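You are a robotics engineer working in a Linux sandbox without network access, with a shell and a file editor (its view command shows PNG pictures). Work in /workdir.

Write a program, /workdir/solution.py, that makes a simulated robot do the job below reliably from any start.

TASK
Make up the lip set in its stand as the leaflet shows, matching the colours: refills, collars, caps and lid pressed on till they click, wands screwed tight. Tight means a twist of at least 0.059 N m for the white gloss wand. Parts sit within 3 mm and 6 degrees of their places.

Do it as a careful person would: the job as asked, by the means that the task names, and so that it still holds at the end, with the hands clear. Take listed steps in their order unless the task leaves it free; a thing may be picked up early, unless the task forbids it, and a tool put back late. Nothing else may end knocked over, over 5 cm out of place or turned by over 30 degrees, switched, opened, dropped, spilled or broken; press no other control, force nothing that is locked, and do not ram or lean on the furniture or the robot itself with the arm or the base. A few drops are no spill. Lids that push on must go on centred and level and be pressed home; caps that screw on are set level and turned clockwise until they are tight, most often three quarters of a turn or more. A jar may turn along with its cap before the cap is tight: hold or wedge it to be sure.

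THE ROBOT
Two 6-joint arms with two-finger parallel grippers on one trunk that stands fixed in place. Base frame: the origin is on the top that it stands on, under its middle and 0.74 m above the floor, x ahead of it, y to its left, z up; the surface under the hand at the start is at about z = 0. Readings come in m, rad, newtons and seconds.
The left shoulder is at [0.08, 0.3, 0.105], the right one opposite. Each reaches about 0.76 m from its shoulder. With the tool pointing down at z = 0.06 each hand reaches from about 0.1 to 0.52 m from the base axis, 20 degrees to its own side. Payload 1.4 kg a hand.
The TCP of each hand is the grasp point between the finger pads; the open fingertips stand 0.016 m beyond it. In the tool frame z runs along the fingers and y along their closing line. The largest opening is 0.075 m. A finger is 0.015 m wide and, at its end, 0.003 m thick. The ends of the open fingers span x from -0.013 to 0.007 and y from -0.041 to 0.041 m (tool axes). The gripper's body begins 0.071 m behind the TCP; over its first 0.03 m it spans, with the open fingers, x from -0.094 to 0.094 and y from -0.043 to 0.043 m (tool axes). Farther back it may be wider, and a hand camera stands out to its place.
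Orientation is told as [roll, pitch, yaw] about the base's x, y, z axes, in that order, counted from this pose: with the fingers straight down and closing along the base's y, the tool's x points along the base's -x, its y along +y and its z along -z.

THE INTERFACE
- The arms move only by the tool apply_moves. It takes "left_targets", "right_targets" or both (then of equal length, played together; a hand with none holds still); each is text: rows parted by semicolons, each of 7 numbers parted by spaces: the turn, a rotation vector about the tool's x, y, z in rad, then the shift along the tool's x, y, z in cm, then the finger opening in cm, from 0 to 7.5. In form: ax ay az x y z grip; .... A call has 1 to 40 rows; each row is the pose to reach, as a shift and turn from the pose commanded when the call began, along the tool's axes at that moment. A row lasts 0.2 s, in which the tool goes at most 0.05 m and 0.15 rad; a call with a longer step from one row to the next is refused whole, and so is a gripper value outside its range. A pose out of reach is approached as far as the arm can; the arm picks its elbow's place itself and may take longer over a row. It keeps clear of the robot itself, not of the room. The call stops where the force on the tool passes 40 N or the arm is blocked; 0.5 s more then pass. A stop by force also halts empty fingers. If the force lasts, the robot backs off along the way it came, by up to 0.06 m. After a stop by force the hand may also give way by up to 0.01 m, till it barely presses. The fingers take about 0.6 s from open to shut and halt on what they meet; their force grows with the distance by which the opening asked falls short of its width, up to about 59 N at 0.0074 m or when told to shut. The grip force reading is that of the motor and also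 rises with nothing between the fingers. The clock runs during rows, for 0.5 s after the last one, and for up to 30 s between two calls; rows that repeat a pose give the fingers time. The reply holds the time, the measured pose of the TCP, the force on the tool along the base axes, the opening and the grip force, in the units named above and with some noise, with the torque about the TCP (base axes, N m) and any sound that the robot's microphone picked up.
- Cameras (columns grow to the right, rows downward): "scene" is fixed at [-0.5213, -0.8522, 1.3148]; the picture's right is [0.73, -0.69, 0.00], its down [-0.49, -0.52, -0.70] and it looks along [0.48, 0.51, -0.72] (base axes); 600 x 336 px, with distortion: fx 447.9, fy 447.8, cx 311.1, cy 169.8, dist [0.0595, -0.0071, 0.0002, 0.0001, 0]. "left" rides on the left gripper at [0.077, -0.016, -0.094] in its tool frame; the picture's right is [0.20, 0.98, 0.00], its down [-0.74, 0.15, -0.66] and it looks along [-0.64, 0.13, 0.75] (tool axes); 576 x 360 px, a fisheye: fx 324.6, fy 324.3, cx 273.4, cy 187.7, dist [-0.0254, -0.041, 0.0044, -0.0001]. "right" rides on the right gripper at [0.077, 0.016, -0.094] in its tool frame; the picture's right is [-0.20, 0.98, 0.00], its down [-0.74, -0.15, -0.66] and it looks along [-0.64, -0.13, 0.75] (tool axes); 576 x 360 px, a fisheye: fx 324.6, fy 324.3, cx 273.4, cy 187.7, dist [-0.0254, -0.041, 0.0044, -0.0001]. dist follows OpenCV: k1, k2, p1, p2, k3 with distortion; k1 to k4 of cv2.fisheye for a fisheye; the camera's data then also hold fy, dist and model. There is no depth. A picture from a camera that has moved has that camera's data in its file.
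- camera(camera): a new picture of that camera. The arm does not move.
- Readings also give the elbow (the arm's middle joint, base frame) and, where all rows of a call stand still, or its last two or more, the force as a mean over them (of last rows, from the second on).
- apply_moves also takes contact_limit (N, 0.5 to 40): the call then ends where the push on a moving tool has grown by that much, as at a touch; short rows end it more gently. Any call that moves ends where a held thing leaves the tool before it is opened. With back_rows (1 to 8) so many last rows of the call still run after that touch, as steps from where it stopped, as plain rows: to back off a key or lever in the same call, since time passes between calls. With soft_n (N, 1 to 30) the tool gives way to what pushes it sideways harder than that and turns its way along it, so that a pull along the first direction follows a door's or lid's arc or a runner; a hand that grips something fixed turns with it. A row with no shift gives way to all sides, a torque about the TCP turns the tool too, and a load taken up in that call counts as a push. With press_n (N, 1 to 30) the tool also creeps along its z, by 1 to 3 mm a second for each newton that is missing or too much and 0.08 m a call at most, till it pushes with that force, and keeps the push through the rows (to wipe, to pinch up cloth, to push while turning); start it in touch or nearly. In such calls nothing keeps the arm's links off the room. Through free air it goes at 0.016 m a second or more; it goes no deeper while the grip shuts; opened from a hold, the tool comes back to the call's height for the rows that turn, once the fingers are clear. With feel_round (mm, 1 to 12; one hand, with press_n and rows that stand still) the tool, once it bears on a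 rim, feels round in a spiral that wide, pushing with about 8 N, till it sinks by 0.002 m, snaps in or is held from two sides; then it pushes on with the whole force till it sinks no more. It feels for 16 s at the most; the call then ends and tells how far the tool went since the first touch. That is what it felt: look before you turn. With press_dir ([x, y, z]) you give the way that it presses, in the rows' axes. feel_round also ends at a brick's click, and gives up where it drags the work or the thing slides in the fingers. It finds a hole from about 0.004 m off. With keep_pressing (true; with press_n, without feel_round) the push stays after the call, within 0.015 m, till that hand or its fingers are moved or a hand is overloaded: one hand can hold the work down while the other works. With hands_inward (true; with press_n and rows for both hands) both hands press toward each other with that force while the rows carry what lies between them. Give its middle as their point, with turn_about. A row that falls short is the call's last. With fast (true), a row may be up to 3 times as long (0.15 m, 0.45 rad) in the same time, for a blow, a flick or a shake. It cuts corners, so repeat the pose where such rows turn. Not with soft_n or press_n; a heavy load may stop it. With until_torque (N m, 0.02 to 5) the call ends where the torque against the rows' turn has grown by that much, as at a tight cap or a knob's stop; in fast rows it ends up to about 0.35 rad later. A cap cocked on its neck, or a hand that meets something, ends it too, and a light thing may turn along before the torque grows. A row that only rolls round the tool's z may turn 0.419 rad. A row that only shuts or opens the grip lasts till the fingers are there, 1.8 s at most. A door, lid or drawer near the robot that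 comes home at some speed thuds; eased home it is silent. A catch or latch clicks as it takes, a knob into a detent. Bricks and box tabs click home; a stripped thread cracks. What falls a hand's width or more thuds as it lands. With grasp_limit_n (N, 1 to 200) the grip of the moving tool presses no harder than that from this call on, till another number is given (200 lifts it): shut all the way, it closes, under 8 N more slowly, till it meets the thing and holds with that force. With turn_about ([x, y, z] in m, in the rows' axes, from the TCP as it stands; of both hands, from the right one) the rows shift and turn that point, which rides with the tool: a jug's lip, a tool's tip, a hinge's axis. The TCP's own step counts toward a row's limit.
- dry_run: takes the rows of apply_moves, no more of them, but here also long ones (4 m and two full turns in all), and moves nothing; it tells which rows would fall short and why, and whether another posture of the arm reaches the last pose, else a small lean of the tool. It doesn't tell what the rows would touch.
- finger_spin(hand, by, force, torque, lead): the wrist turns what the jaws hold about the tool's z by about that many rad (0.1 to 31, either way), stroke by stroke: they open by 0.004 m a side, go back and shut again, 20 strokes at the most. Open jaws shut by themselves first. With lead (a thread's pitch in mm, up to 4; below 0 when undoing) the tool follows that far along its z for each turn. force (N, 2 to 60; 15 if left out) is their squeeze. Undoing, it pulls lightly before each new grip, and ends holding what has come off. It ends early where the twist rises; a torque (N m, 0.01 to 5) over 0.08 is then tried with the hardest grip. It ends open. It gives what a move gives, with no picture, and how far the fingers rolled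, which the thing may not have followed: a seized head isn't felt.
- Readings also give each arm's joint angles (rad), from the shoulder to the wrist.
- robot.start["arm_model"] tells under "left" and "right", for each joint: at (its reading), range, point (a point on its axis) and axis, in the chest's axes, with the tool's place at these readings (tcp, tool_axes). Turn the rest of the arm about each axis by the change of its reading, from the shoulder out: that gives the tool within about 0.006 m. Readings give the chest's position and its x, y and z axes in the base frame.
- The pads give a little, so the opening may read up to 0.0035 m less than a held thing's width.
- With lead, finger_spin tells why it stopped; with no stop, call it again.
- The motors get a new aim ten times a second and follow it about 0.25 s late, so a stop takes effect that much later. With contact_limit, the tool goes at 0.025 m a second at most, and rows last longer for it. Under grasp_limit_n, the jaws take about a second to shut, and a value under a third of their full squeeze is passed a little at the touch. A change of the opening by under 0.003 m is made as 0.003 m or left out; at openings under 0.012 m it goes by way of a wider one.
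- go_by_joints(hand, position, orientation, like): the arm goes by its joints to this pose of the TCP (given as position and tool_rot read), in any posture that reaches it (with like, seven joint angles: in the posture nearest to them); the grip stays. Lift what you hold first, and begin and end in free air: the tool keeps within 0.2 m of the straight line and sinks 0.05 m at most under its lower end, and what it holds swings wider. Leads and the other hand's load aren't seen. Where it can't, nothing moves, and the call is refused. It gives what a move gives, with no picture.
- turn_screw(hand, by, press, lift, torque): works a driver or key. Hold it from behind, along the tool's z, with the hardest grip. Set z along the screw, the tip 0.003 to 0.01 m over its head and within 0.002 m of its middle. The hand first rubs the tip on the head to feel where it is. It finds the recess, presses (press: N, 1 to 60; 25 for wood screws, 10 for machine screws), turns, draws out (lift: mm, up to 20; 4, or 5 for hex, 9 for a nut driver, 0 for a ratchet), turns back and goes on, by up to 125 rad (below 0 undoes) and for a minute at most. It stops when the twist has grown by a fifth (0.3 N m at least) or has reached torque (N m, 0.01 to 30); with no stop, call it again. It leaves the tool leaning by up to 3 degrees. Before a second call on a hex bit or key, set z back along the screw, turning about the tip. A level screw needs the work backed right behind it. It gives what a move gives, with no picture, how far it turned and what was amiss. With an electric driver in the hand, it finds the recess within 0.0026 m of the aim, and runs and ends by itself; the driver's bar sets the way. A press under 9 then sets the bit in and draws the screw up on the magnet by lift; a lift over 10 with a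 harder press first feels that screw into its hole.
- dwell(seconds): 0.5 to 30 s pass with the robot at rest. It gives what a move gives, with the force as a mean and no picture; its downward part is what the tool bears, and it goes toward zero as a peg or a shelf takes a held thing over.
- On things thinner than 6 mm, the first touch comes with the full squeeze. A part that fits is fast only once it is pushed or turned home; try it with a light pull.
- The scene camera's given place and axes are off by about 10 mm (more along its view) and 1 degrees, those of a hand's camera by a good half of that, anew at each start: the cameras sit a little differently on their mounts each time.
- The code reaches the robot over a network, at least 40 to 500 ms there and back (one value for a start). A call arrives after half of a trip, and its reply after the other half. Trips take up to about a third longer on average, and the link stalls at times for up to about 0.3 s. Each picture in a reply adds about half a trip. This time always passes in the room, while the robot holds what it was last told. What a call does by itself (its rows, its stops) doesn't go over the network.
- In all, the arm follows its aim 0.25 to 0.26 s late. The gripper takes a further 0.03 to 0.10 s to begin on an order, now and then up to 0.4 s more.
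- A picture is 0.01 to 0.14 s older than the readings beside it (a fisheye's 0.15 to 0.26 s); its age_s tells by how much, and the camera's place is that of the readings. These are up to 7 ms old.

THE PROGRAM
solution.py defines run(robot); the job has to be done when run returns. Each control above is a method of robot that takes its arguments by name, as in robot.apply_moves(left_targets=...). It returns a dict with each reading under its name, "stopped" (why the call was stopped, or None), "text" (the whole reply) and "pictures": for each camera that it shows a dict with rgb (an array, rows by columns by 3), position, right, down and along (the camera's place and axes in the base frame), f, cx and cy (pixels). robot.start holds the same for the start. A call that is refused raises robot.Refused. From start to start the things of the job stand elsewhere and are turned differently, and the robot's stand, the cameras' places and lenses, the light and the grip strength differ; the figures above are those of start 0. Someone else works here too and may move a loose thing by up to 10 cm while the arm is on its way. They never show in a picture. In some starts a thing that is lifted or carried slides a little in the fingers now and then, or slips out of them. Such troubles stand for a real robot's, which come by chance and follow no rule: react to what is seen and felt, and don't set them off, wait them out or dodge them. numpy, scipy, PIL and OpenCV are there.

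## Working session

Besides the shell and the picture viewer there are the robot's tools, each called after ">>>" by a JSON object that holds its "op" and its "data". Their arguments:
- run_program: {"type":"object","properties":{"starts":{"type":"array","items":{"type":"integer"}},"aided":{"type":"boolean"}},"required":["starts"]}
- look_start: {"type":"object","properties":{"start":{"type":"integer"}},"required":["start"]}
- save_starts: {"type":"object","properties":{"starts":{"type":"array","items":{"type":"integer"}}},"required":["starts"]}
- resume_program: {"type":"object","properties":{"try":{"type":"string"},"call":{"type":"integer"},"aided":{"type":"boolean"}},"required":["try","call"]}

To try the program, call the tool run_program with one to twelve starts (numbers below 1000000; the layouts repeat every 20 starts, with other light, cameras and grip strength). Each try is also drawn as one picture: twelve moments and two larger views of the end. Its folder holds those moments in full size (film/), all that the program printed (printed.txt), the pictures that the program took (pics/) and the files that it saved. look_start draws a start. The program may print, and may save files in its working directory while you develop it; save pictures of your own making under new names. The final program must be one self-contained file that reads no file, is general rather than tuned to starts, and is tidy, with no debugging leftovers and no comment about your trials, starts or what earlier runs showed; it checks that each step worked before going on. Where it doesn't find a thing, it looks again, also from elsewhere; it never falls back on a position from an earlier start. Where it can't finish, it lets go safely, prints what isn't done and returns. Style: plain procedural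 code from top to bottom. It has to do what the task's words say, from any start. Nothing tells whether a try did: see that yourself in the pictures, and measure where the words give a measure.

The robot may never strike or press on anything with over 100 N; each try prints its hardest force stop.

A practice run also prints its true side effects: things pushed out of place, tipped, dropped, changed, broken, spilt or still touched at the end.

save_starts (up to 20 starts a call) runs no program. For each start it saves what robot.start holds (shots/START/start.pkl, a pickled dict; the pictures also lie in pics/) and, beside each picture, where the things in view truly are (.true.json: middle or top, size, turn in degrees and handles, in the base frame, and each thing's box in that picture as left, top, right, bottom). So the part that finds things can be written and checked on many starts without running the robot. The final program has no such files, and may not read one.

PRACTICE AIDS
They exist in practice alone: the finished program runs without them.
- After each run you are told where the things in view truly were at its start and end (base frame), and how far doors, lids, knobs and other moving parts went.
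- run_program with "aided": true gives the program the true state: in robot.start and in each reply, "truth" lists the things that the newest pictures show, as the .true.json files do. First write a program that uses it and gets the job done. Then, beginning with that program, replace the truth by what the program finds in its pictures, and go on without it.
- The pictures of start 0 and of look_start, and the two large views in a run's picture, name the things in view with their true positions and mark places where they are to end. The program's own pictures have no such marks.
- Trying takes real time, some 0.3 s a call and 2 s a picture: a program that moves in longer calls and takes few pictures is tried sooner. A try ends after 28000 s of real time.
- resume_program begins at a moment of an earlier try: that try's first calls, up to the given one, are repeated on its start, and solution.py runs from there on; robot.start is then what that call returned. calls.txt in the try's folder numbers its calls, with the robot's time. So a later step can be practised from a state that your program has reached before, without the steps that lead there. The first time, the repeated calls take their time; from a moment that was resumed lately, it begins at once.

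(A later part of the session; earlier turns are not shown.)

```bash
cd /workdir; cat src/a_base.py src/b_move.py
```

```text
"""Makes up the lip set in its stand, in the order of the leaflet.

The hand cameras find the parts. One Kalman filter holds the places of all things together with
the errors of both arms and cameras, and every picture corrects it by the things' edges.
Lengths are in m and angles in rad, except in the tables marked mm.
"""
from itertools import permutations, product
from types import SimpleNamespace as Bag

import cv2
import numpy as np
from numpy.linalg import inv, norm
from scipy.spatial import ConvexHull
from scipy.spatial.transform import Rotation

MM = 1e-3
DEG = np.pi / 180
UP = np.array([0, 0, 1.])

# ---------------------------------------------------------------- the things (mm)

# Each kind is a stack of pieces: form, two half widths (box) or two radii (round), foot, top, colour.
# The upper rims are rounded and are given at the height where they show.
PIECES = {
    'stand': [('box', 110, 55, 0, 30, 'white')],
    'tube': [('box', 8.9, 8.9, 0, 58, 'own'), ('round', 6, 6, 58, 77.5, 'white')],
    'collar': [('round', 9, 9, 0, 9.5, 'gold')],
    'wand': [('round', 1, 2.1, .6, 4, 'white'), ('round', 2.1, 1.3, 4, 10, 'white'),
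             ('round', 1.3, 1.3, 10, 44, 'white'), ('round', 9, 9, 44, 77.4, 'white')],
    'case': [('box', 10.9, 10.9, 0, 30, 'own'), ('round', 8.7, 8.7, 30, 41.2, 'gold')],
    'refill': [('round', 6.2, 6.2, 0, 28, 'grey'), ('round', 5.3, 5.3, 28, 37, 'own'),
               ('round', 5.3, 4.7, 37, 43, 'own'), ('round', 4.7, 2.7, 43, 47.5, 'own')],
    'cap': [('round', 11.45, 11.45, 0, 52.5, 'gold')],
    'pot': [('box', 18.9, 18.9, 0, 22, 'own'), ('round', 16.3, 16.3, 22, 29.5, 'own')],
    'lid': [('round', 19.9, 19.9, 0, 13.5, 'gold')],
}
BORES = {'tube': 3.4, 'collar': 6.3, 'case': 6.4, 'pot': 15}
COLOURS = {'tube': ('orange', 'brown', 'teal'), 'case': ('red', 'pink', 'purple'),
           'refill': ('red', 'pink', 'purple'), 'pot': ('green',)}
# The stand's pockets by colour: middle and width; its colour marks: middle.
POCKETS = {'orange': (-82, 28, 19.2), 'brown': (-30, 28, 19.2), 'teal': (22, 28, 19.2),
           'red': (-82, -28, 23.2), 'pink': (-30, -28, 23.2), 'purple': (22, -28, 23.2),
           'green': (80, 0, 39.2)}
MARKS = list(product((-82, -30, 22), (12.5, -45.5)))
PITCH = 52 * MM
TRAY = 5 * MM
SQUARE = ('tube', 'case', 'pot')
# How a part is gripped: the fingertips' height over its foot, and the opening that the fingers read on it.
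GRIPS = {'tube': (42, 17.5), 'collar': (2.6, 16.8), 'wand': (60, 16.9), 'case': (21, 21.2), 'refill': (18, 11.5),
         'cap': (34, 22.1), 'pot': (13, 37.2), 'lid': (3.5, 38.9)}
# How a part goes onto its holder, in the leaflet's order: the height of the holder's mouth, the way from there to
# the seat, the room that its foot needs over the mouth, how far back from the middle and with what lean (rad) it is
# set down, the hardest push (N), whether it goes round the mouth or into it, and whether it clicks home.
FITS = {kind: Bag(holder=holder, mouth=mouth * MM, depth=depth * MM, over=over * MM, back=back * MM,
                  lean=lean, push=push, ring=ring, clicks=clicks)
        for kind, holder, mouth, depth, over, back, lean, push, ring, clicks in (
            ('tube', 'stand', 30, 24, 18, 2.7, .12, 3, False, False),
            ('collar', 'tube', 78, 20, 18, 1.5, .15, 30, True, True),
            ('wand', 'tube', 78, 54, 12, 0, 0, 3, False, False),
            ('case', 'stand', 30, 16, 18, 2.7, .11, 3, False, False),
            ('refill', 'case', 42, 12, 18, 1.5, .15, 27, False, True),
            ('cap', 'case', 42, 12, 48, 1.5, .08, 21, True, True),
            ('pot', 'stand', 30, 10, 18, 2.5, .07, 3, False, False),
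            ('lid', 'pot', 30, 8, 18, 1.5, .08, 24, True, True))}
# The length of a wand's thread, and the twist (N m) that counts as tight.
THREAD, TIGHT = 5 * MM, .059

# ---------------------------------------------------------------- the robot

DOWN = np.diag([-1., 1., -1.])
AXES = (2, 1, 1, 1, 0, 2)
LINKS = np.array([[.02, 0, 0], [0, 0, .264], [.245, 0, .06], [0, 0, -.074], [0, 0, 0], [-.044, 0, -.1663]])
LOWEST = np.array([-2.58, -1.53, -1.15, -3.106, -1.535, -2.059])
HIGHEST = np.array([2.58, 2.05, 1.483, -.035, 1.535, 2.059])
STIFFNESS = np.array([80., 80., 80., 10., 10., 10.])
# How far the aim has to lead a joint against its friction, going down and going up.
LEAD = np.array([[-.006, -.024, -.018, -.016, -.015, -.018], [.007, .018, .013, .015, .015, .018]])
# How far the aim may be ahead of the shoulder before the robot takes the arm for blocked and lets up.
STRAIN = .142
PLAY = np.array([3.7, 1.5, 1.5, 2.2, 2.2, 1.2]) * 1e-3
# The filter's entries for one arm.
FOOT, MOUNT, JOINTS, DRIFT = slice(0, 6), slice(6, 12), slice(12, 36), slice(30, 36)
DRIFT_SPREAD = .007
PAD = np.array([-.003, 0, .011])
ARM_SPREAD = np.r_[.008, .008, .002, [.003] * 3, [.007] * 3, .005, .005, .008,
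                   [.015] * 3, [.04] * 3, [.012] * 6, PLAY * .5, [DRIFT_SPREAD] * 6]

world = Bag()


class Setback(Exception):
    """A step did not work."""


# ---------------------------------------------------------------- geometry

def about(axis, angle):
    rot, i, j = np.eye(3), (axis + 1) % 3, (axis + 2) % 3
    rot[i, i] = rot[j, j] = np.cos(angle)
    rot[j, i], rot[i, j] = np.sin(angle), -np.sin(angle)
    return rot


def pose(at=(0, 0, 0), rot=np.eye(3)):
    out = np.eye(4)
    out[:3, :3], out[:3, 3] = rot, at
    return out


def upright(at, yaw):
    return pose(at, about(2, yaw))


def raised(frame, height):
    return pose((0, 0, height)) @ frame


def twist(six):
    return pose(six[3:], Rotation.from_rotvec(six[:3]).as_matrix())


def untwist(frame):
    return np.r_[Rotation.from_matrix(frame[:3, :3]).as_rotvec(), frame[:3, 3]]


def skew(v):
    return np.array([[0, -v[2], v[1]], [v[2], 0, -v[0]], [-v[1], v[0], 0]])


def adjoint(frame):
    out = np.zeros((6, 6))
    out[:3, :3] = out[3:, 3:] = frame[:3, :3]
    out[3:, :3] = skew(frame[:3, 3]) @ frame[:3, :3]
    return out


def mapped(frame, points):
    return np.asarray(points) @ frame[:3, :3].T + frame[:3, 3]


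def yaw_of(frame):
    return np.arctan2(-frame[0, 1], frame[1, 1])


def wrapped(angle, period=2 * np.pi):
    return (angle + period / 2) % period - period / 2


def hull(points):
    return np.unique(np.round(ConvexHull(points).equations, 7), axis=0)


def hides(planes, eye, points, margin):
    """Which points a convex solid, grown by margin, hides from the eye."""
    along = (points - eye) @ planes[:, :3].T
    cut = (margin - planes[:, :3] @ eye - planes[:, 3]) / np.where(along == 0, 1e-12, along)
    enter = np.where(along < 0, cut, -np.inf).max(1)
    leave = np.where(along >= 0, cut, np.inf).min(1)
    return (enter < leave) & (enter < 1) & (leave > 0)


# ---------------------------------------------------------------- kinematics

def chain(arm, q):
    """The tool's pose and the joints' screw axes."""
    rot, at, screws = np.eye(3), arm.shoulder, []
    for axis, link, angle in zip(AXES, LINKS, q):
        screws.append(np.r_[rot[:, axis], skew(at) @ rot[:, axis]])
        rot = rot @ about(axis, angle)
        at = at + rot @ link
    return pose(at, rot @ DOWN), np.array(screws).T


def solve_joints(arm, tool):
    rot = tool[:3, :3] @ DOWN
    wrist = tool[:3, 3] - rot @ LINKS[5] - arm.shoulder
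    swing = np.arctan2(wrist[1], wrist[0])
    rest = about(2, -swing) @ rot
    pitch = np.arctan2(rest[0, 2], rest[2, 2])
    out = np.hypot(wrist[0], wrist[1]) - LINKS[0, 0] - LINKS[3, 2] * np.sin(pitch)
    up = wrist[2] - LINKS[3, 2] * np.cos(pitch)
    upper, fore, span = LINKS[1, 2], norm(LINKS[2]), np.hypot(out, up)
    bend = np.arccos(np.clip((upper ** 2 + span ** 2 - fore ** 2) / (2 * upper * span), -1, 1))
    shoulder = np.pi / 2 - np.arctan2(up, out) - bend
    slope = np.arctan2(up - upper * np.cos(shoulder), out - upper * np.sin(shoulder))
    elbow = np.arctan2(LINKS[2, 2], LINKS[2, 0]) - slope - shoulder
    return np.array([swing, shoulder, elbow, pitch - shoulder - elbow,
                     -np.arcsin(rest[1, 2]), np.arctan2(rest[1, 0], rest[1, 1])])


def joint_room(q):
    """How far the joints are from their ends, and the elbow from a stretch at which the arm steers badly."""
    return min((q - LOWEST).min(), (HIGHEST - q).min(), q[2] + .9)


def body_room(arm, tool):
    """How far the hand and its camera keep from the arm's own foot."""
    camera, tcp = (tool @ arm.mount)[:3, 3] - arm.shoulder, tool[:3, 3] - arm.shoulder
    return min(norm(np.r_[camera[:2], max(0, camera[2])]) - .097, norm(tcp[:2]) - .135)


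def joint_errors(arm, q):
    """Maps the filter's offsets, gains, plays and drifts to the errors of the joints."""
    return np.hstack([np.eye(6), np.diag(q - [0, .3, 0, -.5, 0, 0]), -np.diag(arm.side_of_play), np.eye(6)])


def footing(arm):
    return pose(arm.shoulder) @ twist(world.x[arm.slots][FOOT]) @ pose(-arm.shoulder)


def true_joints(arm, q):
    return q + joint_errors(arm, q) @ world.x[arm.slots][JOINTS]


def tool_of(arm):
    """Where the tool truly is."""
    return footing(arm) @ chain(arm, true_joints(arm, arm.q))[0]


def joints_for(arm, tool):
    """The joint readings at which the tool is truly at this pose."""
    q = solve_joints(arm, inv(footing(arm)) @ tool)
    return 2 * q - true_joints(arm, q)


def levers(arm, point):
    """How a point that rides with the tool moves with each joint."""
    screws = chain(arm, true_joints(arm, arm.q))[1]
    return screws[3:] - skew(point) @ screws[:3]


def mount_of(arm):
    return arm.mount @ twist(world.x[arm.slots][MOUNT])


def camera_of(arm):
    return tool_of(arm) @ mount_of(arm)


# ---------------------------------------------------------------- the filter's state

def new_slots(spread):
    count = len(world.x)
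    world.x = np.r_[world.x, np.zeros(len(spread))]
    world.cov = np.pad(world.cov, (0, len(spread)))
    world.cov[count:, count:] = np.diag(np.square(spread))
    return slice(count, len(world.x))


def new_arm(name, side):
    mount = twist(np.array({'left': [-.5993, -.4882, 1.3037, .077, -.016, -.094],
                            'right': [-.5148, -.6328, 1.6899, .077, .016, -.094]}[name]))
    arm = Bag(kind='arm', name=name, side=side, shoulder=np.array([.06, .3 * side, .105]), mount=mount,
              slots=new_slots(ARM_SPREAD), lead=LEAD.copy(), side_of_play=np.zeros(6),
              q=None, opening=.075, held=None, tilt=0., regrip=False)
    world.x[arm.slots][24:30] = PLAY
    return arm


def top_of(kind):
    return PIECES[kind][-1][4] * MM


def label(thing):
    return f'{thing.colour} {thing.kind}'


def place_of(thing):
    if thing is None:
        return np.eye(4)
    if thing.kind == 'arm':
        return tool_of(thing)
    return place_of(thing.parent) @ local_of(thing)


def local_of(thing):
    return thing.local @ twist(world.x[thing.slots])


def attach(thing, parent, local, spread, pivot=None):
    """Lets a thing ride on a parent (None is the table), forgetting what was known of its place."""
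    thing.parent, thing.local = parent, local
    world.x[thing.slots] = 0
    world.cov[thing.slots] = 0
    world.cov[:, thing.slots] = 0
    loosen(thing, spread, pivot)


def loosen(thing, spread, pivot=None):
    """Adds doubt to a thing's place: turns about and shifts along the axes of pivot (in its parent's frame)."""
    to_own = np.eye(6) if pivot is None else adjoint(inv(local_of(thing)) @ pivot)
    world.cov[thing.slots, thing.slots] += to_own @ np.diag(np.square(spread)) @ to_own.T


def rides_on(thing, other):
    while thing is not None and thing is not other:
        thing = getattr(thing, 'parent', None)
    return thing is other


def motion_of(thing):
    """How a thing or tool moves in the room (as a twist) with each of the filter's entries."""
    if thing is None:
        return np.zeros((6, len(world.x)))
    if thing.kind == 'arm':
        out = motion_of(None)
        out[:, thing.slots][:, FOOT] = adjoint(pose(thing.shoulder))
        out[:, thing.slots][:, JOINTS] = chain(thing, true_joints(thing, thing.q))[1] @ joint_errors(thing, thing.q)
        return out
    out = motion_of(thing.parent)
    out[:, thing.slots] += adjoint(place_of(thing))
    return out


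def motion_in_view(arm, things):
    """How each thing moves before the arm's camera with each of the filter's entries."""
    camera = camera_of(arm)
    own = motion_of(arm)
    own[:, arm.slots][:, MOUNT] += adjoint(camera)
    return [adjoint(inv(camera)) @ (motion_of(thing) - own) for thing in things]


# ---------------------------------------------------------------- moving

def unsettle(arm, spread):
    world.cov[arm.slots, arm.slots][DRIFT, DRIFT] += np.diag(np.square(spread * np.ones(6)))


def read(reply):
    """Takes in the readings of both arms. What is known of an arm's errors fades as it moves."""
    world.reply = reply
    for arm in world.arms:
        roll, pitch, yaw = reply[f'{arm.name}_tool_rot']
        arm.reading = pose(reply[f'{arm.name}_position'], about(2, yaw) @ about(1, pitch) @ about(0, roll) @ DOWN)
        q = solve_joints(arm, arm.reading)
        moved = np.zeros(6) if arm.q is None else q - arm.q
        arm.q, arm.gap = q, reply[f'{arm.name}_finger_gap']
        keep = np.exp(-norm(moved) / 2)
        fade = np.ones(len(world.x))
        fade[arm.slots][DRIFT] = keep
        world.x *= fade
        world.cov *= np.outer(fade, fade)
        unsettle(arm, np.hypot(DRIFT_SPREAD * np.sqrt(1 - keep ** 2) * (norm(moved) > .01),
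                               np.minimum(.3 * abs(moved), .0012)))
    return reply


def cut_adrift(arm):
    """Notes that the commanded pose is not known, and takes the read one for it."""
    arm.commanded, arm.aim, arm.adrift = arm.reading, arm.q.copy(), True


def send(arm, aims, **options):
    """Plays joint aims as rows, adding rows where a step would be too long."""
    rows = [arm.aim]
    for aim in np.clip(aims, LOWEST + .002, HIGHEST - .002):
        step = untwist(inv(chain(arm, rows[-1])[0]) @ chain(arm, aim)[0])
        count = int(max(norm(step[:3]) / .13, norm(step[3:]) / .04, abs(aim - rows[-1]).max() / .2)) + 1
        rows += list(np.linspace(rows[-1], aim, count + 1)[1:])
    for first in range(1, len(rows), 40):
        batch = rows[first:first + 40]
        steps = [untwist(inv(arm.commanded) @ chain(arm, q)[0]) for q in batch]
        text = ';'.join(' '.join(f'{v:.5f}' for v in (*step[:3], *100 * step[3:], 100 * arm.opening)) for step in steps)
        reply = read(world.robot.apply_moves(**{f'{arm.name}_targets': text}, **options))
        world.clicked |= 'snap' in reply['text']
        arm.commanded, arm.aim = chain(arm, batch[-1])[0], batch[-1]
        if 'out of reach' in reply['text']:
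            reply['stopped'] = 'out of reach'
        if reply['stopped']:
            cut_adrift(arm)
            unsettle(arm, .003)
            break
    return reply


def resting_aim(arm, q=None):
    """The aim that pulls no joint either way."""
    return (arm.q if q is None else q) + arm.lead.mean(0)


def follow(arm, path, least=.002):
    """Goes through joint readings, each aim leading by the joint's friction; shorter moves are left out."""
    if abs(np.clip(path[-1], LOWEST, HIGHEST) - path[-1]).max() > .03:
        raise Setback(f'the {arm.name} arm cannot reach there')
    aims, last, way = [], arm.q.copy(), np.zeros(6)
    for q in path:
        moving = abs(q - last) > least
        way = np.where(moving, np.sign(q - last), way)
        last = np.where(moving, q, last)
        aims.append(last + np.choose(way.astype(int) + 1, [arm.lead[0], arm.lead.mean(0), arm.lead[1]]))
    reply = send(arm, aims + aims[-1:] * 2 + [resting_aim(arm, last)])
    arm.side_of_play = np.where(way != 0, way, arm.side_of_play)
    if reply['stopped'] or abs(arm.q - last).max() > STRAIN:
        cut_adrift(arm)
        raise Setback(f'the {arm.name} arm did not get there: {reply["stopped"]}')
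    for j in np.flatnonzero(way):
        row = int(way[j] > 0)
        learnt = arm.lead[row, j] + .4 * np.clip(last[j] - arm.q[j], -.008, .008)
        arm.lead[row, j] = np.clip(learnt, LEAD[row, j] - .015, LEAD[row, j] + .015)


def line(start, end, step=.02):
    """Poses along a straight line."""
    turn = Rotation.from_matrix(end[:3, :3] @ start[:3, :3].T).as_rotvec()
    shift = end[:3, 3] - start[:3, 3]
    count = int(max(norm(shift) / step, norm(turn) / .12)) + 1
    return [pose(start[:3, 3] + shift * k, Rotation.from_rotvec(turn * k).as_matrix() @ start[:3, :3])
            for k in np.arange(1, count + 1) / count]


def glide(arm, tool, step=.02):
    follow(arm, [joints_for(arm, each) for each in line(tool_of(arm), tool, step)])


def reach(arm, tool, within=1.2 * MM, step=.02):
    """Glides to a pose and corrects until the tool is there."""
    for _ in range(4):
        miss = untwist(inv(tool_of(arm)) @ tool)
        if norm(miss[3:]) < within and norm(miss[:3]) < within * 10:
            break
        glide(arm, tool, step)


def set_fingers(arm, opening, **options):
    arm.opening = opening
    return send(arm, [arm.aim] * 2, **options)


def hand_pose(at, yaw, tilt):
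    """The tool at a point, its fingers leaning by tilt away from its camera."""
    return pose(at, about(2, yaw) @ about(1, -tilt) @ DOWN)


def bearing(arm, at):
    return np.arctan2(at[1] - arm.shoulder[1], at[0] - arm.shoulder[0])


def tilt_of(tool):
    return np.arctan2(-tool[2, 0], -tool[2, 2])


def reachable_pose(arm, at, yaw, tilt):
    """The hand's pose, its fingers leaning outward from the shoulder as far as the joints need."""
    swing, options = bearing(arm, at), []
    for lean in np.arange(0, 50, 2) * DEG:
        tool = pose(at, about(2, swing) @ about(1, -lean) @ hand_pose(at, yaw - swing, tilt)[:3, :3])
        options.append((joint_room(joints_for(arm, tool)), tool))
        if options[-1][0] > .05:
            break
    return max(options, key=lambda option: option[0])[1]


def cruise(arm):
    """The height at which the hand and what it holds pass over everything."""
    return .155 + (max(0, GRIPS[arm.held.kind][0] * MM - .012) if arm.held else 0)


def travel(arm, goal):
    """Goes up, across and down to the goal."""
    start, height = tool_of(arm), cruise(arm)
    ends = []
    for tool in (start, goal):
        out = tool[:3, 3] - arm.shoulder
        ends.append(np.array([bearing(arm, tool[:3, 3]), np.hypot(out[0], out[1]), tool[2, 3],
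                              wrapped(yaw_of(tool) - bearing(arm, tool[:3, 3])), tilt_of(tool)]))
    tops = [np.where(np.arange(5) == 2, np.maximum(end, height), end) for end in ends]
    path = []
    for a, b, step in ((ends[0], tops[0], .025), (tops[0], tops[1], .035), (tops[1], ends[1], .025)):
        count = int(max(norm((b - a)[:3] * [a[1], 1, 1]) / step, abs(b - a)[3:].max() / .12) + .9)
        for swing, out, z, yaw, tilt in np.linspace(a, b, count + 1)[1:]:
            at = np.r_[arm.shoulder[:2] + out * np.array([np.cos(swing), np.sin(swing)]), z]
            path.append(joints_for(arm, reachable_pose(arm, at, swing + yaw, tilt)))
        path += path[-1:]
    follow(arm, path[:-2] + [joints_for(arm, goal)])


def lookout(arm, out, inward, askew):
    """A pose over the table: so far out from the shoulder, swung and then turned inward by so many degrees."""
    swing = -arm.side * inward * DEG
    at = np.r_[arm.shoulder[:2] + out * np.array([np.cos(swing), np.sin(swing)]), cruise(arm) + .015]
    return reachable_pose(arm, at, swing - arm.side * askew * DEG, 0)


def park(arm):
    place = raised(lookout(arm, .22, -35, 0), .02)
    if norm((tool_of(arm) - place)[:3, 3]) > .03:
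        travel(arm, reachable_pose(arm, place[:3, 3], yaw_of(place), 0))


def other_arm(arm):
    return world.arms[arm is world.arms[0]]


def take_command(arm):
    """Lifts the hand by its joints, after which the commanded pose is known."""
    tool = reachable_pose(arm, arm.reading[:3, 3] + [0, 0, .02], yaw_of(arm.reading), 0)
    roll_pitch_yaw = Rotation.from_matrix(tool[:3, :3] @ DOWN).as_euler('xyz')
    read(world.robot.go_by_joints(hand=arm.name, position=tool[:3, 3].tolist(), orientation=roll_pitch_yaw.tolist()))
    arm.commanded, arm.aim, arm.adrift = tool, solve_joints(arm, tool), False
```

```bash
cd /workdir; cat src/f_work.py
```

```text
# ---------------------------------------------------------------- picking up and putting down

def clearing(kind):
    """How far the hand rises from its grip till the fingertips are over the part."""
    return top_of(kind) - GRIPS[kind][0] * MM + .01


def rise(arm, height):
    tool = tool_of(arm)
    glide(arm, reachable_pose(arm, tool[:3, 3] + height * UP, yaw_of(tool), tilt_of(tool)), .008)


def close_in(arm, thing, yaw, tilt):
    """Brings the open fingers round a thing, looking at it on the way."""
    def grasp(height):
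        return raised(square_to(place_of(thing), yaw, thing.kind) @ grip_of(thing.kind, tilt), height)

    park(other_arm(arm))
    arm.opening = open_width(thing.kind)
    approach(arm, lambda: grasp(clearing(thing.kind)))
    for height, within in ((clearing(thing.kind), 3 * MM), (.003, 2 * MM)):
        reach(arm, grasp(height), within, .012)
        pic = watch(arm, place_of(thing)[:3, 3])
        note('pick h', height * 1e3, 'miss', untwist(inv(tool_of(arm)) @ grasp(height)) * 1e3, 'sup', float(thing.support))  # dev
        if thing.parent is None and not among(thing, pic.shown):
            lose(thing)
            raise Setback(f'the {label(thing)} does not show')
    reach(arm, grasp(0))


def pick(arm, thing, yaw, tilt):
    """Grips a thing, which centres it and squares it between the fingers, and lifts it."""
    close_in(arm, thing, yaw, tilt)
    set_fingers(arm, 0, grasp_limit_n=30)
    note('closed gap', arm.gap * 1e3, 'force', world.reply[f'{arm.name}_grip_force'])  # dev
    if not has_hold(arm, thing, .9):
        lose(thing)
        raise Setback(f'the fingers did not close squarely on the {label(thing)}')
    lift, local = lift_of(thing), inv(tool_of(arm)) @ place_of(thing)
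    squared = pose(local[:3, 3] * [1, 0, 1], about(1, np.arctan2(-local[0, 2], -local[2, 2])) @ DOWN)
    attach(thing, arm, squared, [.008, .012, .008, .0006, .0003, .0007], pose(PAD))
    arm.held, arm.tilt, arm.regrip, thing.sunk_to = thing, tilt, False, 0.
    glide(arm, raised(tool_of(arm), lift), .006)
    check_grip(arm)


def has_hold(arm, thing, within=2.2):
    return abs(arm.gap / MM - GRIPS[thing.kind][1]) < within


def check_grip(arm):
    if not has_hold(arm, arm.held):
        raise Setback(f'the {label(arm.held)} has left the fingers')


def look_at_load(arm, spot):
    """Checks the grip and looks at the held thing, which may have slid on its way."""
    check_grip(arm)
    loosen(arm.held, [.004, .03, .004, .001, .0001, .002], pose(PAD))
    watch(arm, spot)


def holding_pose(thing, place):
    return place @ inv(local_of(thing))


def pushing_aim(arm, q, way, point, force):
    """The aim that takes the joints to q, each going its way, while a point on the tool pushes with a force."""
    return q + arm.lead.mean(0) + way * (arm.lead[1] - arm.lead[0]) / 2 + force @ levers(arm, point) / STIFFNESS


def bear_down(arm, place, force):
    """Steers the held thing to a place while pushing it down with a force, gripping hard enough that it won't slide."""
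    q, lower = (joints_for(arm, holding_pose(arm.held, raised(place, height))) for height in (0, -.002))
    way = np.clip((lower - arm.q) / .005, -1, 1)
    reply = send(arm, np.linspace(arm.aim, pushing_aim(arm, q, way, place[:3, 3], -force * UP), 3)[1:],
                 grasp_limit_n=max(30, 3.3 * force))
    note('   sink F', force, 'short', over_seat(arm.held, world.holder) * 1e3 if force else '', 'F', reply[f'{arm.name}_ft_force'], reply['stopped'], 'SNAP' * world.clicked, 'gap', arm.gap * 1e3, reply[f'{arm.name}_grip_force'])  # dev
    if reply['stopped'] or (force > 15 and reply[f'{arm.name}_ft_force'][2] < force / 3):
        cut_adrift(arm)


def put_down(arm, spot):
    """Stands the held thing on a free spot; a wand goes back into its rack."""
    thing = arm.held
    depth = RACKED['wand'][1] * (thing.kind == 'wand')
    park(other_arm(arm))
    approach(arm, lambda: holding_pose(thing, raised(spot, depth + .012)))
    look_at_load(arm, spot[:3, 3])
    reach(arm, holding_pose(thing, raised(spot, depth + .003)), 1.5 * MM, .006)
    for _ in range(8 + int(depth / .002)):
        height = place_of(thing)[2, 3] - spot[2, 3]
        bear_down(arm, raised(spot, height - .003), 0)
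        if height - .0007 < place_of(thing)[2, 3] - spot[2, 3] < .002:
            break
    note('put down', untwist(inv(spot) @ place_of(thing)) * 1e3)  # dev
    if place_of(thing)[2, 3] > spot[2, 3] + .007:
        raise Setback(f'the {label(thing)} does not come down')
    send(arm, [resting_aim(arm)])
    set_fingers(arm, open_width(thing.kind))
    place = upright((*place_of(thing)[:2, 3], spot[2, 3]), yaw_of(place_of(thing)))
    attach(thing, None, place, [0, 0, .03, .002, .002, .0003])
    arm.held, thing.sunk_to = None, depth
    unsettle(arm, JOLT)
    rise(arm, clearing(thing.kind))
    watch(arm, spot[:3, 3])


def set_aside(arm):
    """Stands what the hand holds on the handiest free spot."""
    thing = arm.held
    spots = sorted(free_spots(), key=lambda spot: norm(spot[:2] - thing.home[:2, 3]))[:6]
    options = [(*best_yaws(arm, thing, upright(spot, 0), None, [arm.tilt])[0], spot)
               for spot in ([thing.home[:3, 3]] if thing.kind == 'wand' else spots)]
    cost, yaw, spot = min(options, key=lambda option: option[0], default=(np.inf, 0, None))
    if cost > TOO_COSTLY:
        raise Setback(f'there is no room to put down the {label(thing)}')
    put_down(arm, upright(spot, yaw))


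def mislay(thing):
    """Notes that a part has left the fingers or its holder and has to be looked for on the table."""
    attach(thing, None, upright((*place_of(thing)[:2, 3], TRAY), 0), np.zeros(6))
    lose(thing)


# ---------------------------------------------------------------- setting in

JOLT = np.array([3, 6, 6, 6, 4, 3]) * 1e-3
# Where to set a part down on the mouth, try after try: so many mm further back and to the side.
LANDINGS = ((0, 0), (.7, 0), (1, 1.2), (1, -1.2), (-1, 0), (2.5, 0), (1.5, 2.4), (1.5, -2.4))
# A square part would stick on the first wall that it meets, so it is pushed toward each of the two in turn.
SWINGS = np.array([30, -30, 0]) * DEG


def aim_at(arm, spot):
    """Turns the wrist till the held thing's foot will land on a spot when the shoulder alone lowers it."""
    for _ in range(3):
        foot = place_of(arm.held)[:3, 3]
        lever = levers(arm, foot)
        landing = np.eye(3)[:2] - np.outer(lever[:2, 1] / lever[2, 1], UP)
        miss = landing @ (spot - foot)
        if norm(miss) < .7 * MM:
            break
        change = np.zeros(6)
        change[3:5] = np.linalg.solve(landing @ lever[:, 3:5], miss)
        change *= abs(change) > .002
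        goal = arm.q + change
        follow(arm, [goal - .014 * (change != 0)] * 2 + [goal])


def slip_in(arm, mouth, low, length):
    """Sets the leaning thing down on the mouth, slides it by a length or till its low edge catches, and rights it."""
    thing = arm.held
    fit, foot = FITS[thing.kind], place_of(thing)[:3, 3]
    rel = lambda: untwist(inv(mouth) @ place_of(thing)) * 1e3  # dev
    lever = levers(arm, foot)
    sweep = (-low if fit.ring else low) * (fit.lean > 0)
    shoulder, sliding = np.eye(6)[1], np.zeros((6, 3))
    sliding[[1, 3, 4]] = inv(lever[:, [1, 3, 4]])
    down = arm.q + shoulder * (mouth[2, 3] - foot[2] - .001) / lever[2, 1]
    aims = [pushing_aim(arm, q, shoulder, foot, 0 * UP) for q in np.linspace(arm.q, down, 4)]
    aims += [pushing_aim(arm, down, shoulder, foot, -force * UP) for force in (.6, 1.2, 2, 2)]
    push = np.zeros(3)
    for turn in SWINGS if thing.kind in SQUARE else [0]:
        toward = about(2, turn) @ sweep
        way = np.where(shoulder, 1, np.clip(.6 * sliding @ toward, -1, 1))
        for push in np.linspace(push, toward, 4 if push.any() else 8):
            aims.append(pushing_aim(arm, down + length * sliding @ push, way, foot, 1.8 * push - 2 * UP))
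        aims += aims[-1:]
    send(arm, aims)
    note('   slid', rel(), world.reply[f'{arm.name}_ft_force'])  # dev
    caught, shares = pose(place_of(thing)[:3, 3], mouth[:3, :3]), np.linspace(0, 1, 7)[1:]
    path = [joints_for(arm, holding_pose(thing, raised(leaning(caught, low, fit.lean * (1 - k)), -.003 * k)))
            for k in shares]
    way = np.clip((path[-1] - arm.q) / .01, -1, 1)
    aims = [pushing_aim(arm, q, way, foot, 1.5 * (1 - k * k) * sweep - 1.5 * UP) for q, k in zip(path, shares)]
    send(arm, aims + aims[-1:] + [resting_aim(arm, path[-1])])
    note('   righted', rel(), world.reply[f'{arm.name}_ft_force'])  # dev


def jolted(arm, holder):
    """Adds the doubt that comes of a touch: the arm flexes, and the holder shifts within its play."""
    unsettle(arm, JOLT)
    if holder.kind != 'stand':
        loosen(holder, [.02, .02, .02, .0003, .0003, 0])
        holder = holder.parent
    loosen(holder, [0, 0, .003, .0004, .0004, 0])
    if arm.held:
        loosen(arm.held, [.003, .02, .003, .0004, .0001, .0006], pose(PAD))


def enter(arm, holder, yaw):
    """Brings the held thing's foot into or round its holder's mouth."""
    thing, fit = arm.held, FITS[arm.held.kind]

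    def mouth():
        return square_to(place_of(holder) @ mouth_on(holder, thing), yaw, thing.kind)

    def poised():
        return holding_pose(thing, raised(leaning(mouth(), low, fit.lean), fit.over))

    def observe():
        check_grip(arm)
        watch(arm, mouth()[:3, 3])

    rel = lambda: untwist(inv(mouth()) @ place_of(thing)) * 1e3  # dev
    before = local_of(thing)  # dev
    low, errors = low_side(arm, mouth(), thing.kind), [np.zeros(3)]
    loosen(thing, [.004, .03, .004, .001, .0001, .002], pose(PAD))
    approach(arm, poised)
    look_at_load(arm, mouth()[:3, 3])
    note('over', rel(), 'in hand', untwist(inv(before) @ local_of(thing)) * 1e3, 'sup', float(thing.support), float(holder.support))  # dev
    reach(arm, poised(), 2.5 * MM)
    for back, across in np.array(LANDINGS) * MM + (fit.back, 0):
        aside = back * (low if fit.ring else -low) + across * np.cross(UP, low) + np.mean(errors[-3:], 0)
        lever = levers(arm, mouth()[:3, 3])[:, 1]
        hover = pose(aside + lever * .0065 / lever[2]) @ leaning(mouth(), low, fit.lean)
        reach(arm, holding_pose(thing, hover), 2 * MM, .008)
        observe()
        if joint_room(joints_for(arm, holding_pose(thing, mouth()))) < -.06:
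            raise Setback(f'the {label(thing)} has turned in the fingers')
        aim_at(arm, mouth()[:3, 3] + aside)
        note('  hover', rel(), 'sup', float(thing.support), float(holder.support), versus(thing, holder))  # dev
        slip_in(arm, mouth(), low, back + .0055)
        if fit.clicks and world.clicked:
            note('ENTERED', label(thing), 0)  # dev
            return
        jolted(arm, holder)
        observe()
        note('   seen', rel(), float(thing.support), float(holder.support), versus(thing, holder))  # dev
        depth = mouth()[2, 3] - place_of(thing)[2, 3]
        if depth > .003:
            note('ENTERED', label(thing), LANDINGS.index((round((back - fit.back) / MM, 1), round(across / MM, 1))))  # dev
            return
        # The thing stands on the rim, so the depth that seems to show is the camera's error along its line of sight.
        sight = (place_of(thing) - camera_of(arm))[:3, 3]
        errors.append(sight * (1, 1, 0) / -sight[2] * np.clip(depth, -.002, .002))
        glide(arm, holding_pose(thing, upright(place_of(thing)[:3, 3] + (depth + .009) * UP, yaw_of(mouth()))), .004)
        jolted(arm, holder)
        observe()
    raise Setback(f'the {label(thing)} would not go in')


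def seat_of(holder, thing):
    """Where a push brings the thing, in its holder's frame: a wand to the top of the thread, all else home."""
    return raised(mouth_on(holder, thing), THREAD * (thing.kind == 'wand') - FITS[thing.kind].depth)


def over_seat(thing, holder):
    return (place_of(thing) - place_of(holder) @ seat_of(holder, thing))[2, 3]


def press_home(arm, holder):
    """Pushes the held thing down: ever harder till it clicks, or else to its seat, rocking it where it catches."""
    thing, fit, force, catches, rocking = arm.held, FITS[arm.held.kind], 1.5, 0, False
    pocket = place_of(world.stand) @ mouth_on(world.stand, thing if holder is world.stand else holder)
    axis = upright((*pocket[:2, 3], 0), yaw_of(place_of(thing)))
    hardest = min(fit.push, STRAIN * STIFFNESS[1] / abs(levers(arm, place_of(thing)[:3, 3])[2, 1]))
    lowest, highest = (-np.inf, .002) if fit.clicks else (.002, .012)
    world.holder = holder  # dev
    for _ in range(40):
        height, sway = place_of(thing)[2, 3], about(2, 2.8 * catches) @ (.006 * rocking, 0, 0)
        bear_down(arm, pose(sway) @ raised(axis, height - .004), force)
        if arm.adrift or (fit.clicks and world.clicked):
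            break
        stalled = height - place_of(thing)[2, 3] < .001
        rocking = stalled and force >= hardest
        if rocking and (catches == 8 or not lowest < over_seat(thing, holder) < highest):
            break
        catches += rocking
        force = min(hardest, force + stalled * min(force, 3))
    send(arm, np.linspace(arm.aim, resting_aim(arm), 4 + int(force / 4))[1:])
    note('   eased', over_seat(thing, holder) * 1e3, world.reply[f'{arm.name}_ft_force'], 'hardest', float(hardest))  # dev
    if fit.clicks:
        if not world.clicked:
            thing.failures += 1
            raise Setback(f'the {label(thing)} did not click')
        return
    check_grip(arm)
    jolted(arm, holder)
    look(arm)
    note('  pressed', over_seat(thing, holder) * 1e3, float(thing.support), versus(thing, holder))  # dev
    if over_seat(thing, holder) > .004:
        raise Setback(f'the {label(thing)} is stuck on its way')


def let_go(arm, holder):
    """Opens the fingers from the thing, which then rides on the holder."""
    thing = arm.held
    turn = yaw_of(place_of(thing)) - yaw_of(place_of(holder))
    send(arm, [resting_aim(arm)])
    set_fingers(arm, open_width(thing.kind))
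    play = [.02, .02, .02, .0005, .0005, .0015] if holder.kind == 'stand' else [.01, .01, 0, .0002, .0002, .0015]
    attach(thing, holder, square_to(seat_of(holder, thing), turn, thing.kind), play)
    arm.held = None
    jolted(arm, holder)


def check_fitted(arm, thing):
    """Lifts the open hand off a fitted part and makes sure that the part has stayed on its holder."""
    missing = []
    for _ in range(3):
        rise(arm, clearing(thing.kind))
        pic = look(arm)
        if among(thing, pic.shown):
            note('left', thing.kind, untwist(inv(seat_of(thing.parent, thing)) @ local_of(thing)) * 1e3, float(thing.support), versus(thing, thing.parent))  # dev
            return
        missing += pic.missing
    if among(thing, missing):
        mislay(thing)
        raise Setback(f'the {label(thing)} has not stayed in its place')


# ---------------------------------------------------------------- screwing

STROKE = np.linspace(50, -50, 19) * DEG


def plan_stroke(wand):
    """The arm, the tilt and the yaws with which a wand is best turned."""
    foot, options = place_of(wand)[:3, 3], []
    for arm in world.arms:
        scene = surroundings(arm, wand, wand.parent, foot)
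        for tilt, yaw in product(TILTS[2:], bearing(arm, foot) + np.arange(-45, 46, 15) * DEG):
            tools = [upright(foot, yaw + turn) @ grip_of('wand', tilt) for turn in STROKE[::6]]
            cost = sum(pose_cost(arm, [tool, tool], tool[:3, 3], *scene) for tool in tools)
            options.append((cost + tilt_cost(tilt), arm, tilt, yaw))
    cost, arm, tilt, yaw = min(options, key=lambda option: option[0])
    note('stroke plan', arm.name, cost, tilt / DEG, (yaw - bearing(arm, foot)) / DEG)  # dev
    if cost == np.inf:
        raise Setback('there is no room to turn the wand')
    return arm, tilt, yaw + STROKE


def stroke(arm, wand, tilt, yaws):
    """Turns the open hand back, grips the wand and turns it clockwise. Notes the twists halfway and at the end."""
    def grasp(yaw):
        return upright(place_of(wand)[:3, 3], yaw) @ grip_of('wand', tilt)

    turn = wrapped(yaw_of(tool_of(arm)) - yaws[0])
    follow(arm, [joints_for(arm, grasp(yaws[0] + rest)) for rest in np.linspace(turn, 0, 2 + int(abs(turn) / .125))])
    watch(arm, place_of(wand)[:3, 3])
    reach(arm, grasp(yaws[0]))
    set_fingers(arm, 0, grasp_limit_n=20)
    if not has_hold(arm, wand):
        raise Setback('the fingers missed the wand')
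    path = np.array([joints_for(arm, raised(grasp(yaw), -.001)) for yaw in yaws])
    ways = np.clip(np.gradient(path, axis=0) / .002, -1, 1)
    aims = [pushing_aim(arm, q, way, grasp(0)[:3, 3], -1.5 * UP) for q, way in zip(path, ways)]
    wand.twists.append([send(arm, half)[f'{arm.name}_moment'][2] for half in (aims[:10], aims[10:])])
    note('  stroke', np.array(wand.twists[-1]), 'lag', (arm.q - path[-1]) * 1e3, 'short', over_seat(wand, wand.parent) * 1e3, float(wand.support), versus(wand, wand.parent))  # dev
    send(arm, [resting_aim(arm, path[-1])])
    set_fingers(arm, .03)
    jolted(arm, wand.parent)
    wand.local = raised(wand.local, -np.clip(over_seat(wand, wand.parent) + THREAD, 0, .0007))
    loosen(wand, [0, 0, 0, 0, 0, .0007])


def screw_tight(colour):
    """Turns a tube's wand till it resists a whole stroke by well over the twist that counts as tight."""
    wand = fitted('wand', colour)
    arm, tilt, yaws = plan_stroke(wand)
    close_in(arm, wand, yaws[0], tilt)
    for _ in range(14):
        stroke(arm, wand, tilt, yaws)
        if min(wand.twists[-1]) > np.median(wand.twists[:5]) + 1.7 * TIGHT:
            rise(arm, clearing('wand'))
            note('tight', len(wand.twists), float(np.median(wand.twists[:5])), min(wand.twists[-1]))  # dev
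            return
    raise Setback('the wand does not get tight')


# ---------------------------------------------------------------- the job

def fetch(thing, holder):
    """Gets a thing into a hand that can fit it, if need be by way of the other one."""
    for _ in range(3):
        move = plan(thing, holder)
        note('====', label(thing), label(holder), move.arm.name, 'tilt', move.tilt / DEG, 'cost', move.cost, 'spot', move.spot)  # dev
        pick(move.arm, thing, move.pick_yaw, move.tilt)
        if move.spot is None:
            return move.arm
        put_down(move.arm, upright(move.spot, move.put_yaw))
    raise Setback(f'there is no room to handle the {label(thing)}')


def fit_part(kind, colour):
    """Fits the part of a kind that belongs at the pocket of a colour. One that fails is set down and taken anew."""
    if fitted(kind, colour):
        return
    for arm in world.arms:
        if arm.held and arm.regrip:
            set_aside(arm)
    holder = holder_for(kind, colour)
    arm = next((arm for arm in world.arms if arm.held), None) or fetch(part_for(kind, colour), holder)
    thing, world.clicked = arm.held, False
    park(other_arm(arm))
    cost, yaw = best_yaws(arm, thing, place_of(holder) @ mouth_on(holder, thing), holder, [arm.tilt])[0]
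    try:
        if cost > TOO_COSTLY:
            raise Setback(f'the {label(thing)} cannot be fitted as it is held')
        checkpoint()  # dev
        enter(arm, holder, yaw)
        press_home(arm, holder)
    except Setback:
        if not unsure():
            arm.regrip = kind != 'wand' or cost > TOO_COSTLY
        raise
    let_go(arm, holder)
    check_fitted(arm, thing)


def back_off():
    """Lifts both hands clear of the things, and notes what has left them."""
    for arm in world.arms:
        if arm.held and not has_hold(arm, arm.held):
            mislay(arm.held)
            arm.held = None
        if not arm.held and arm.opening == 0:
            set_fingers(arm, min(.075, max(arm.gap, .018) + .014))
        if tool_of(arm)[2, 3] < cruise(arm) - .01:
            rise(arm, cruise(arm) - tool_of(arm)[2, 3])
        if arm.adrift:
            take_command(arm)


def clear_hands():
    """Sets down what the hands hold and takes them out of the way."""
    for arm in world.arms:
        if arm.held:
            set_aside(arm)
        park(arm)


def persist(name, step, *arguments, tries=10, seek=True):
    """Tries a step till it works, each time first finding the things that have gone astray. Tells whether it did."""
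    for _ in range(tries):
        try:
            back_off()
            if seek:
                look_around()
            step(*arguments)
            checkpoint()  # dev
            return True
        except (Setback, world.robot.Refused) as trouble:
            print(f'{name}: {trouble}')
            note('SETBACK', trouble); checkpoint()  # dev
    return False


def steps():
    """The leaflet's steps in their order: a name, a function and its arguments."""
    yield 'finding the parts', note_homes
    for kind, fit in FITS.items():
        for colour in COLOURS[kind if fit.holder == 'stand' else fit.holder]:
            yield f'{kind} at the {colour} pocket', fit_part, kind, colour
            if kind == 'wand':
                yield f'screwing the wand at the {colour} pocket', screw_tight, colour


def run(robot):
    wake(robot)
    list_things()
    to_do = list(steps())
    while to_do and persist(*to_do[0]):
        del to_do[0]
    persist('clearing the hands', clear_hands, tries=3, seek=False)
    print('Not done: ' + '; '.join(step[0] for step in to_do) if to_do else 'The lip set is made up.')
```

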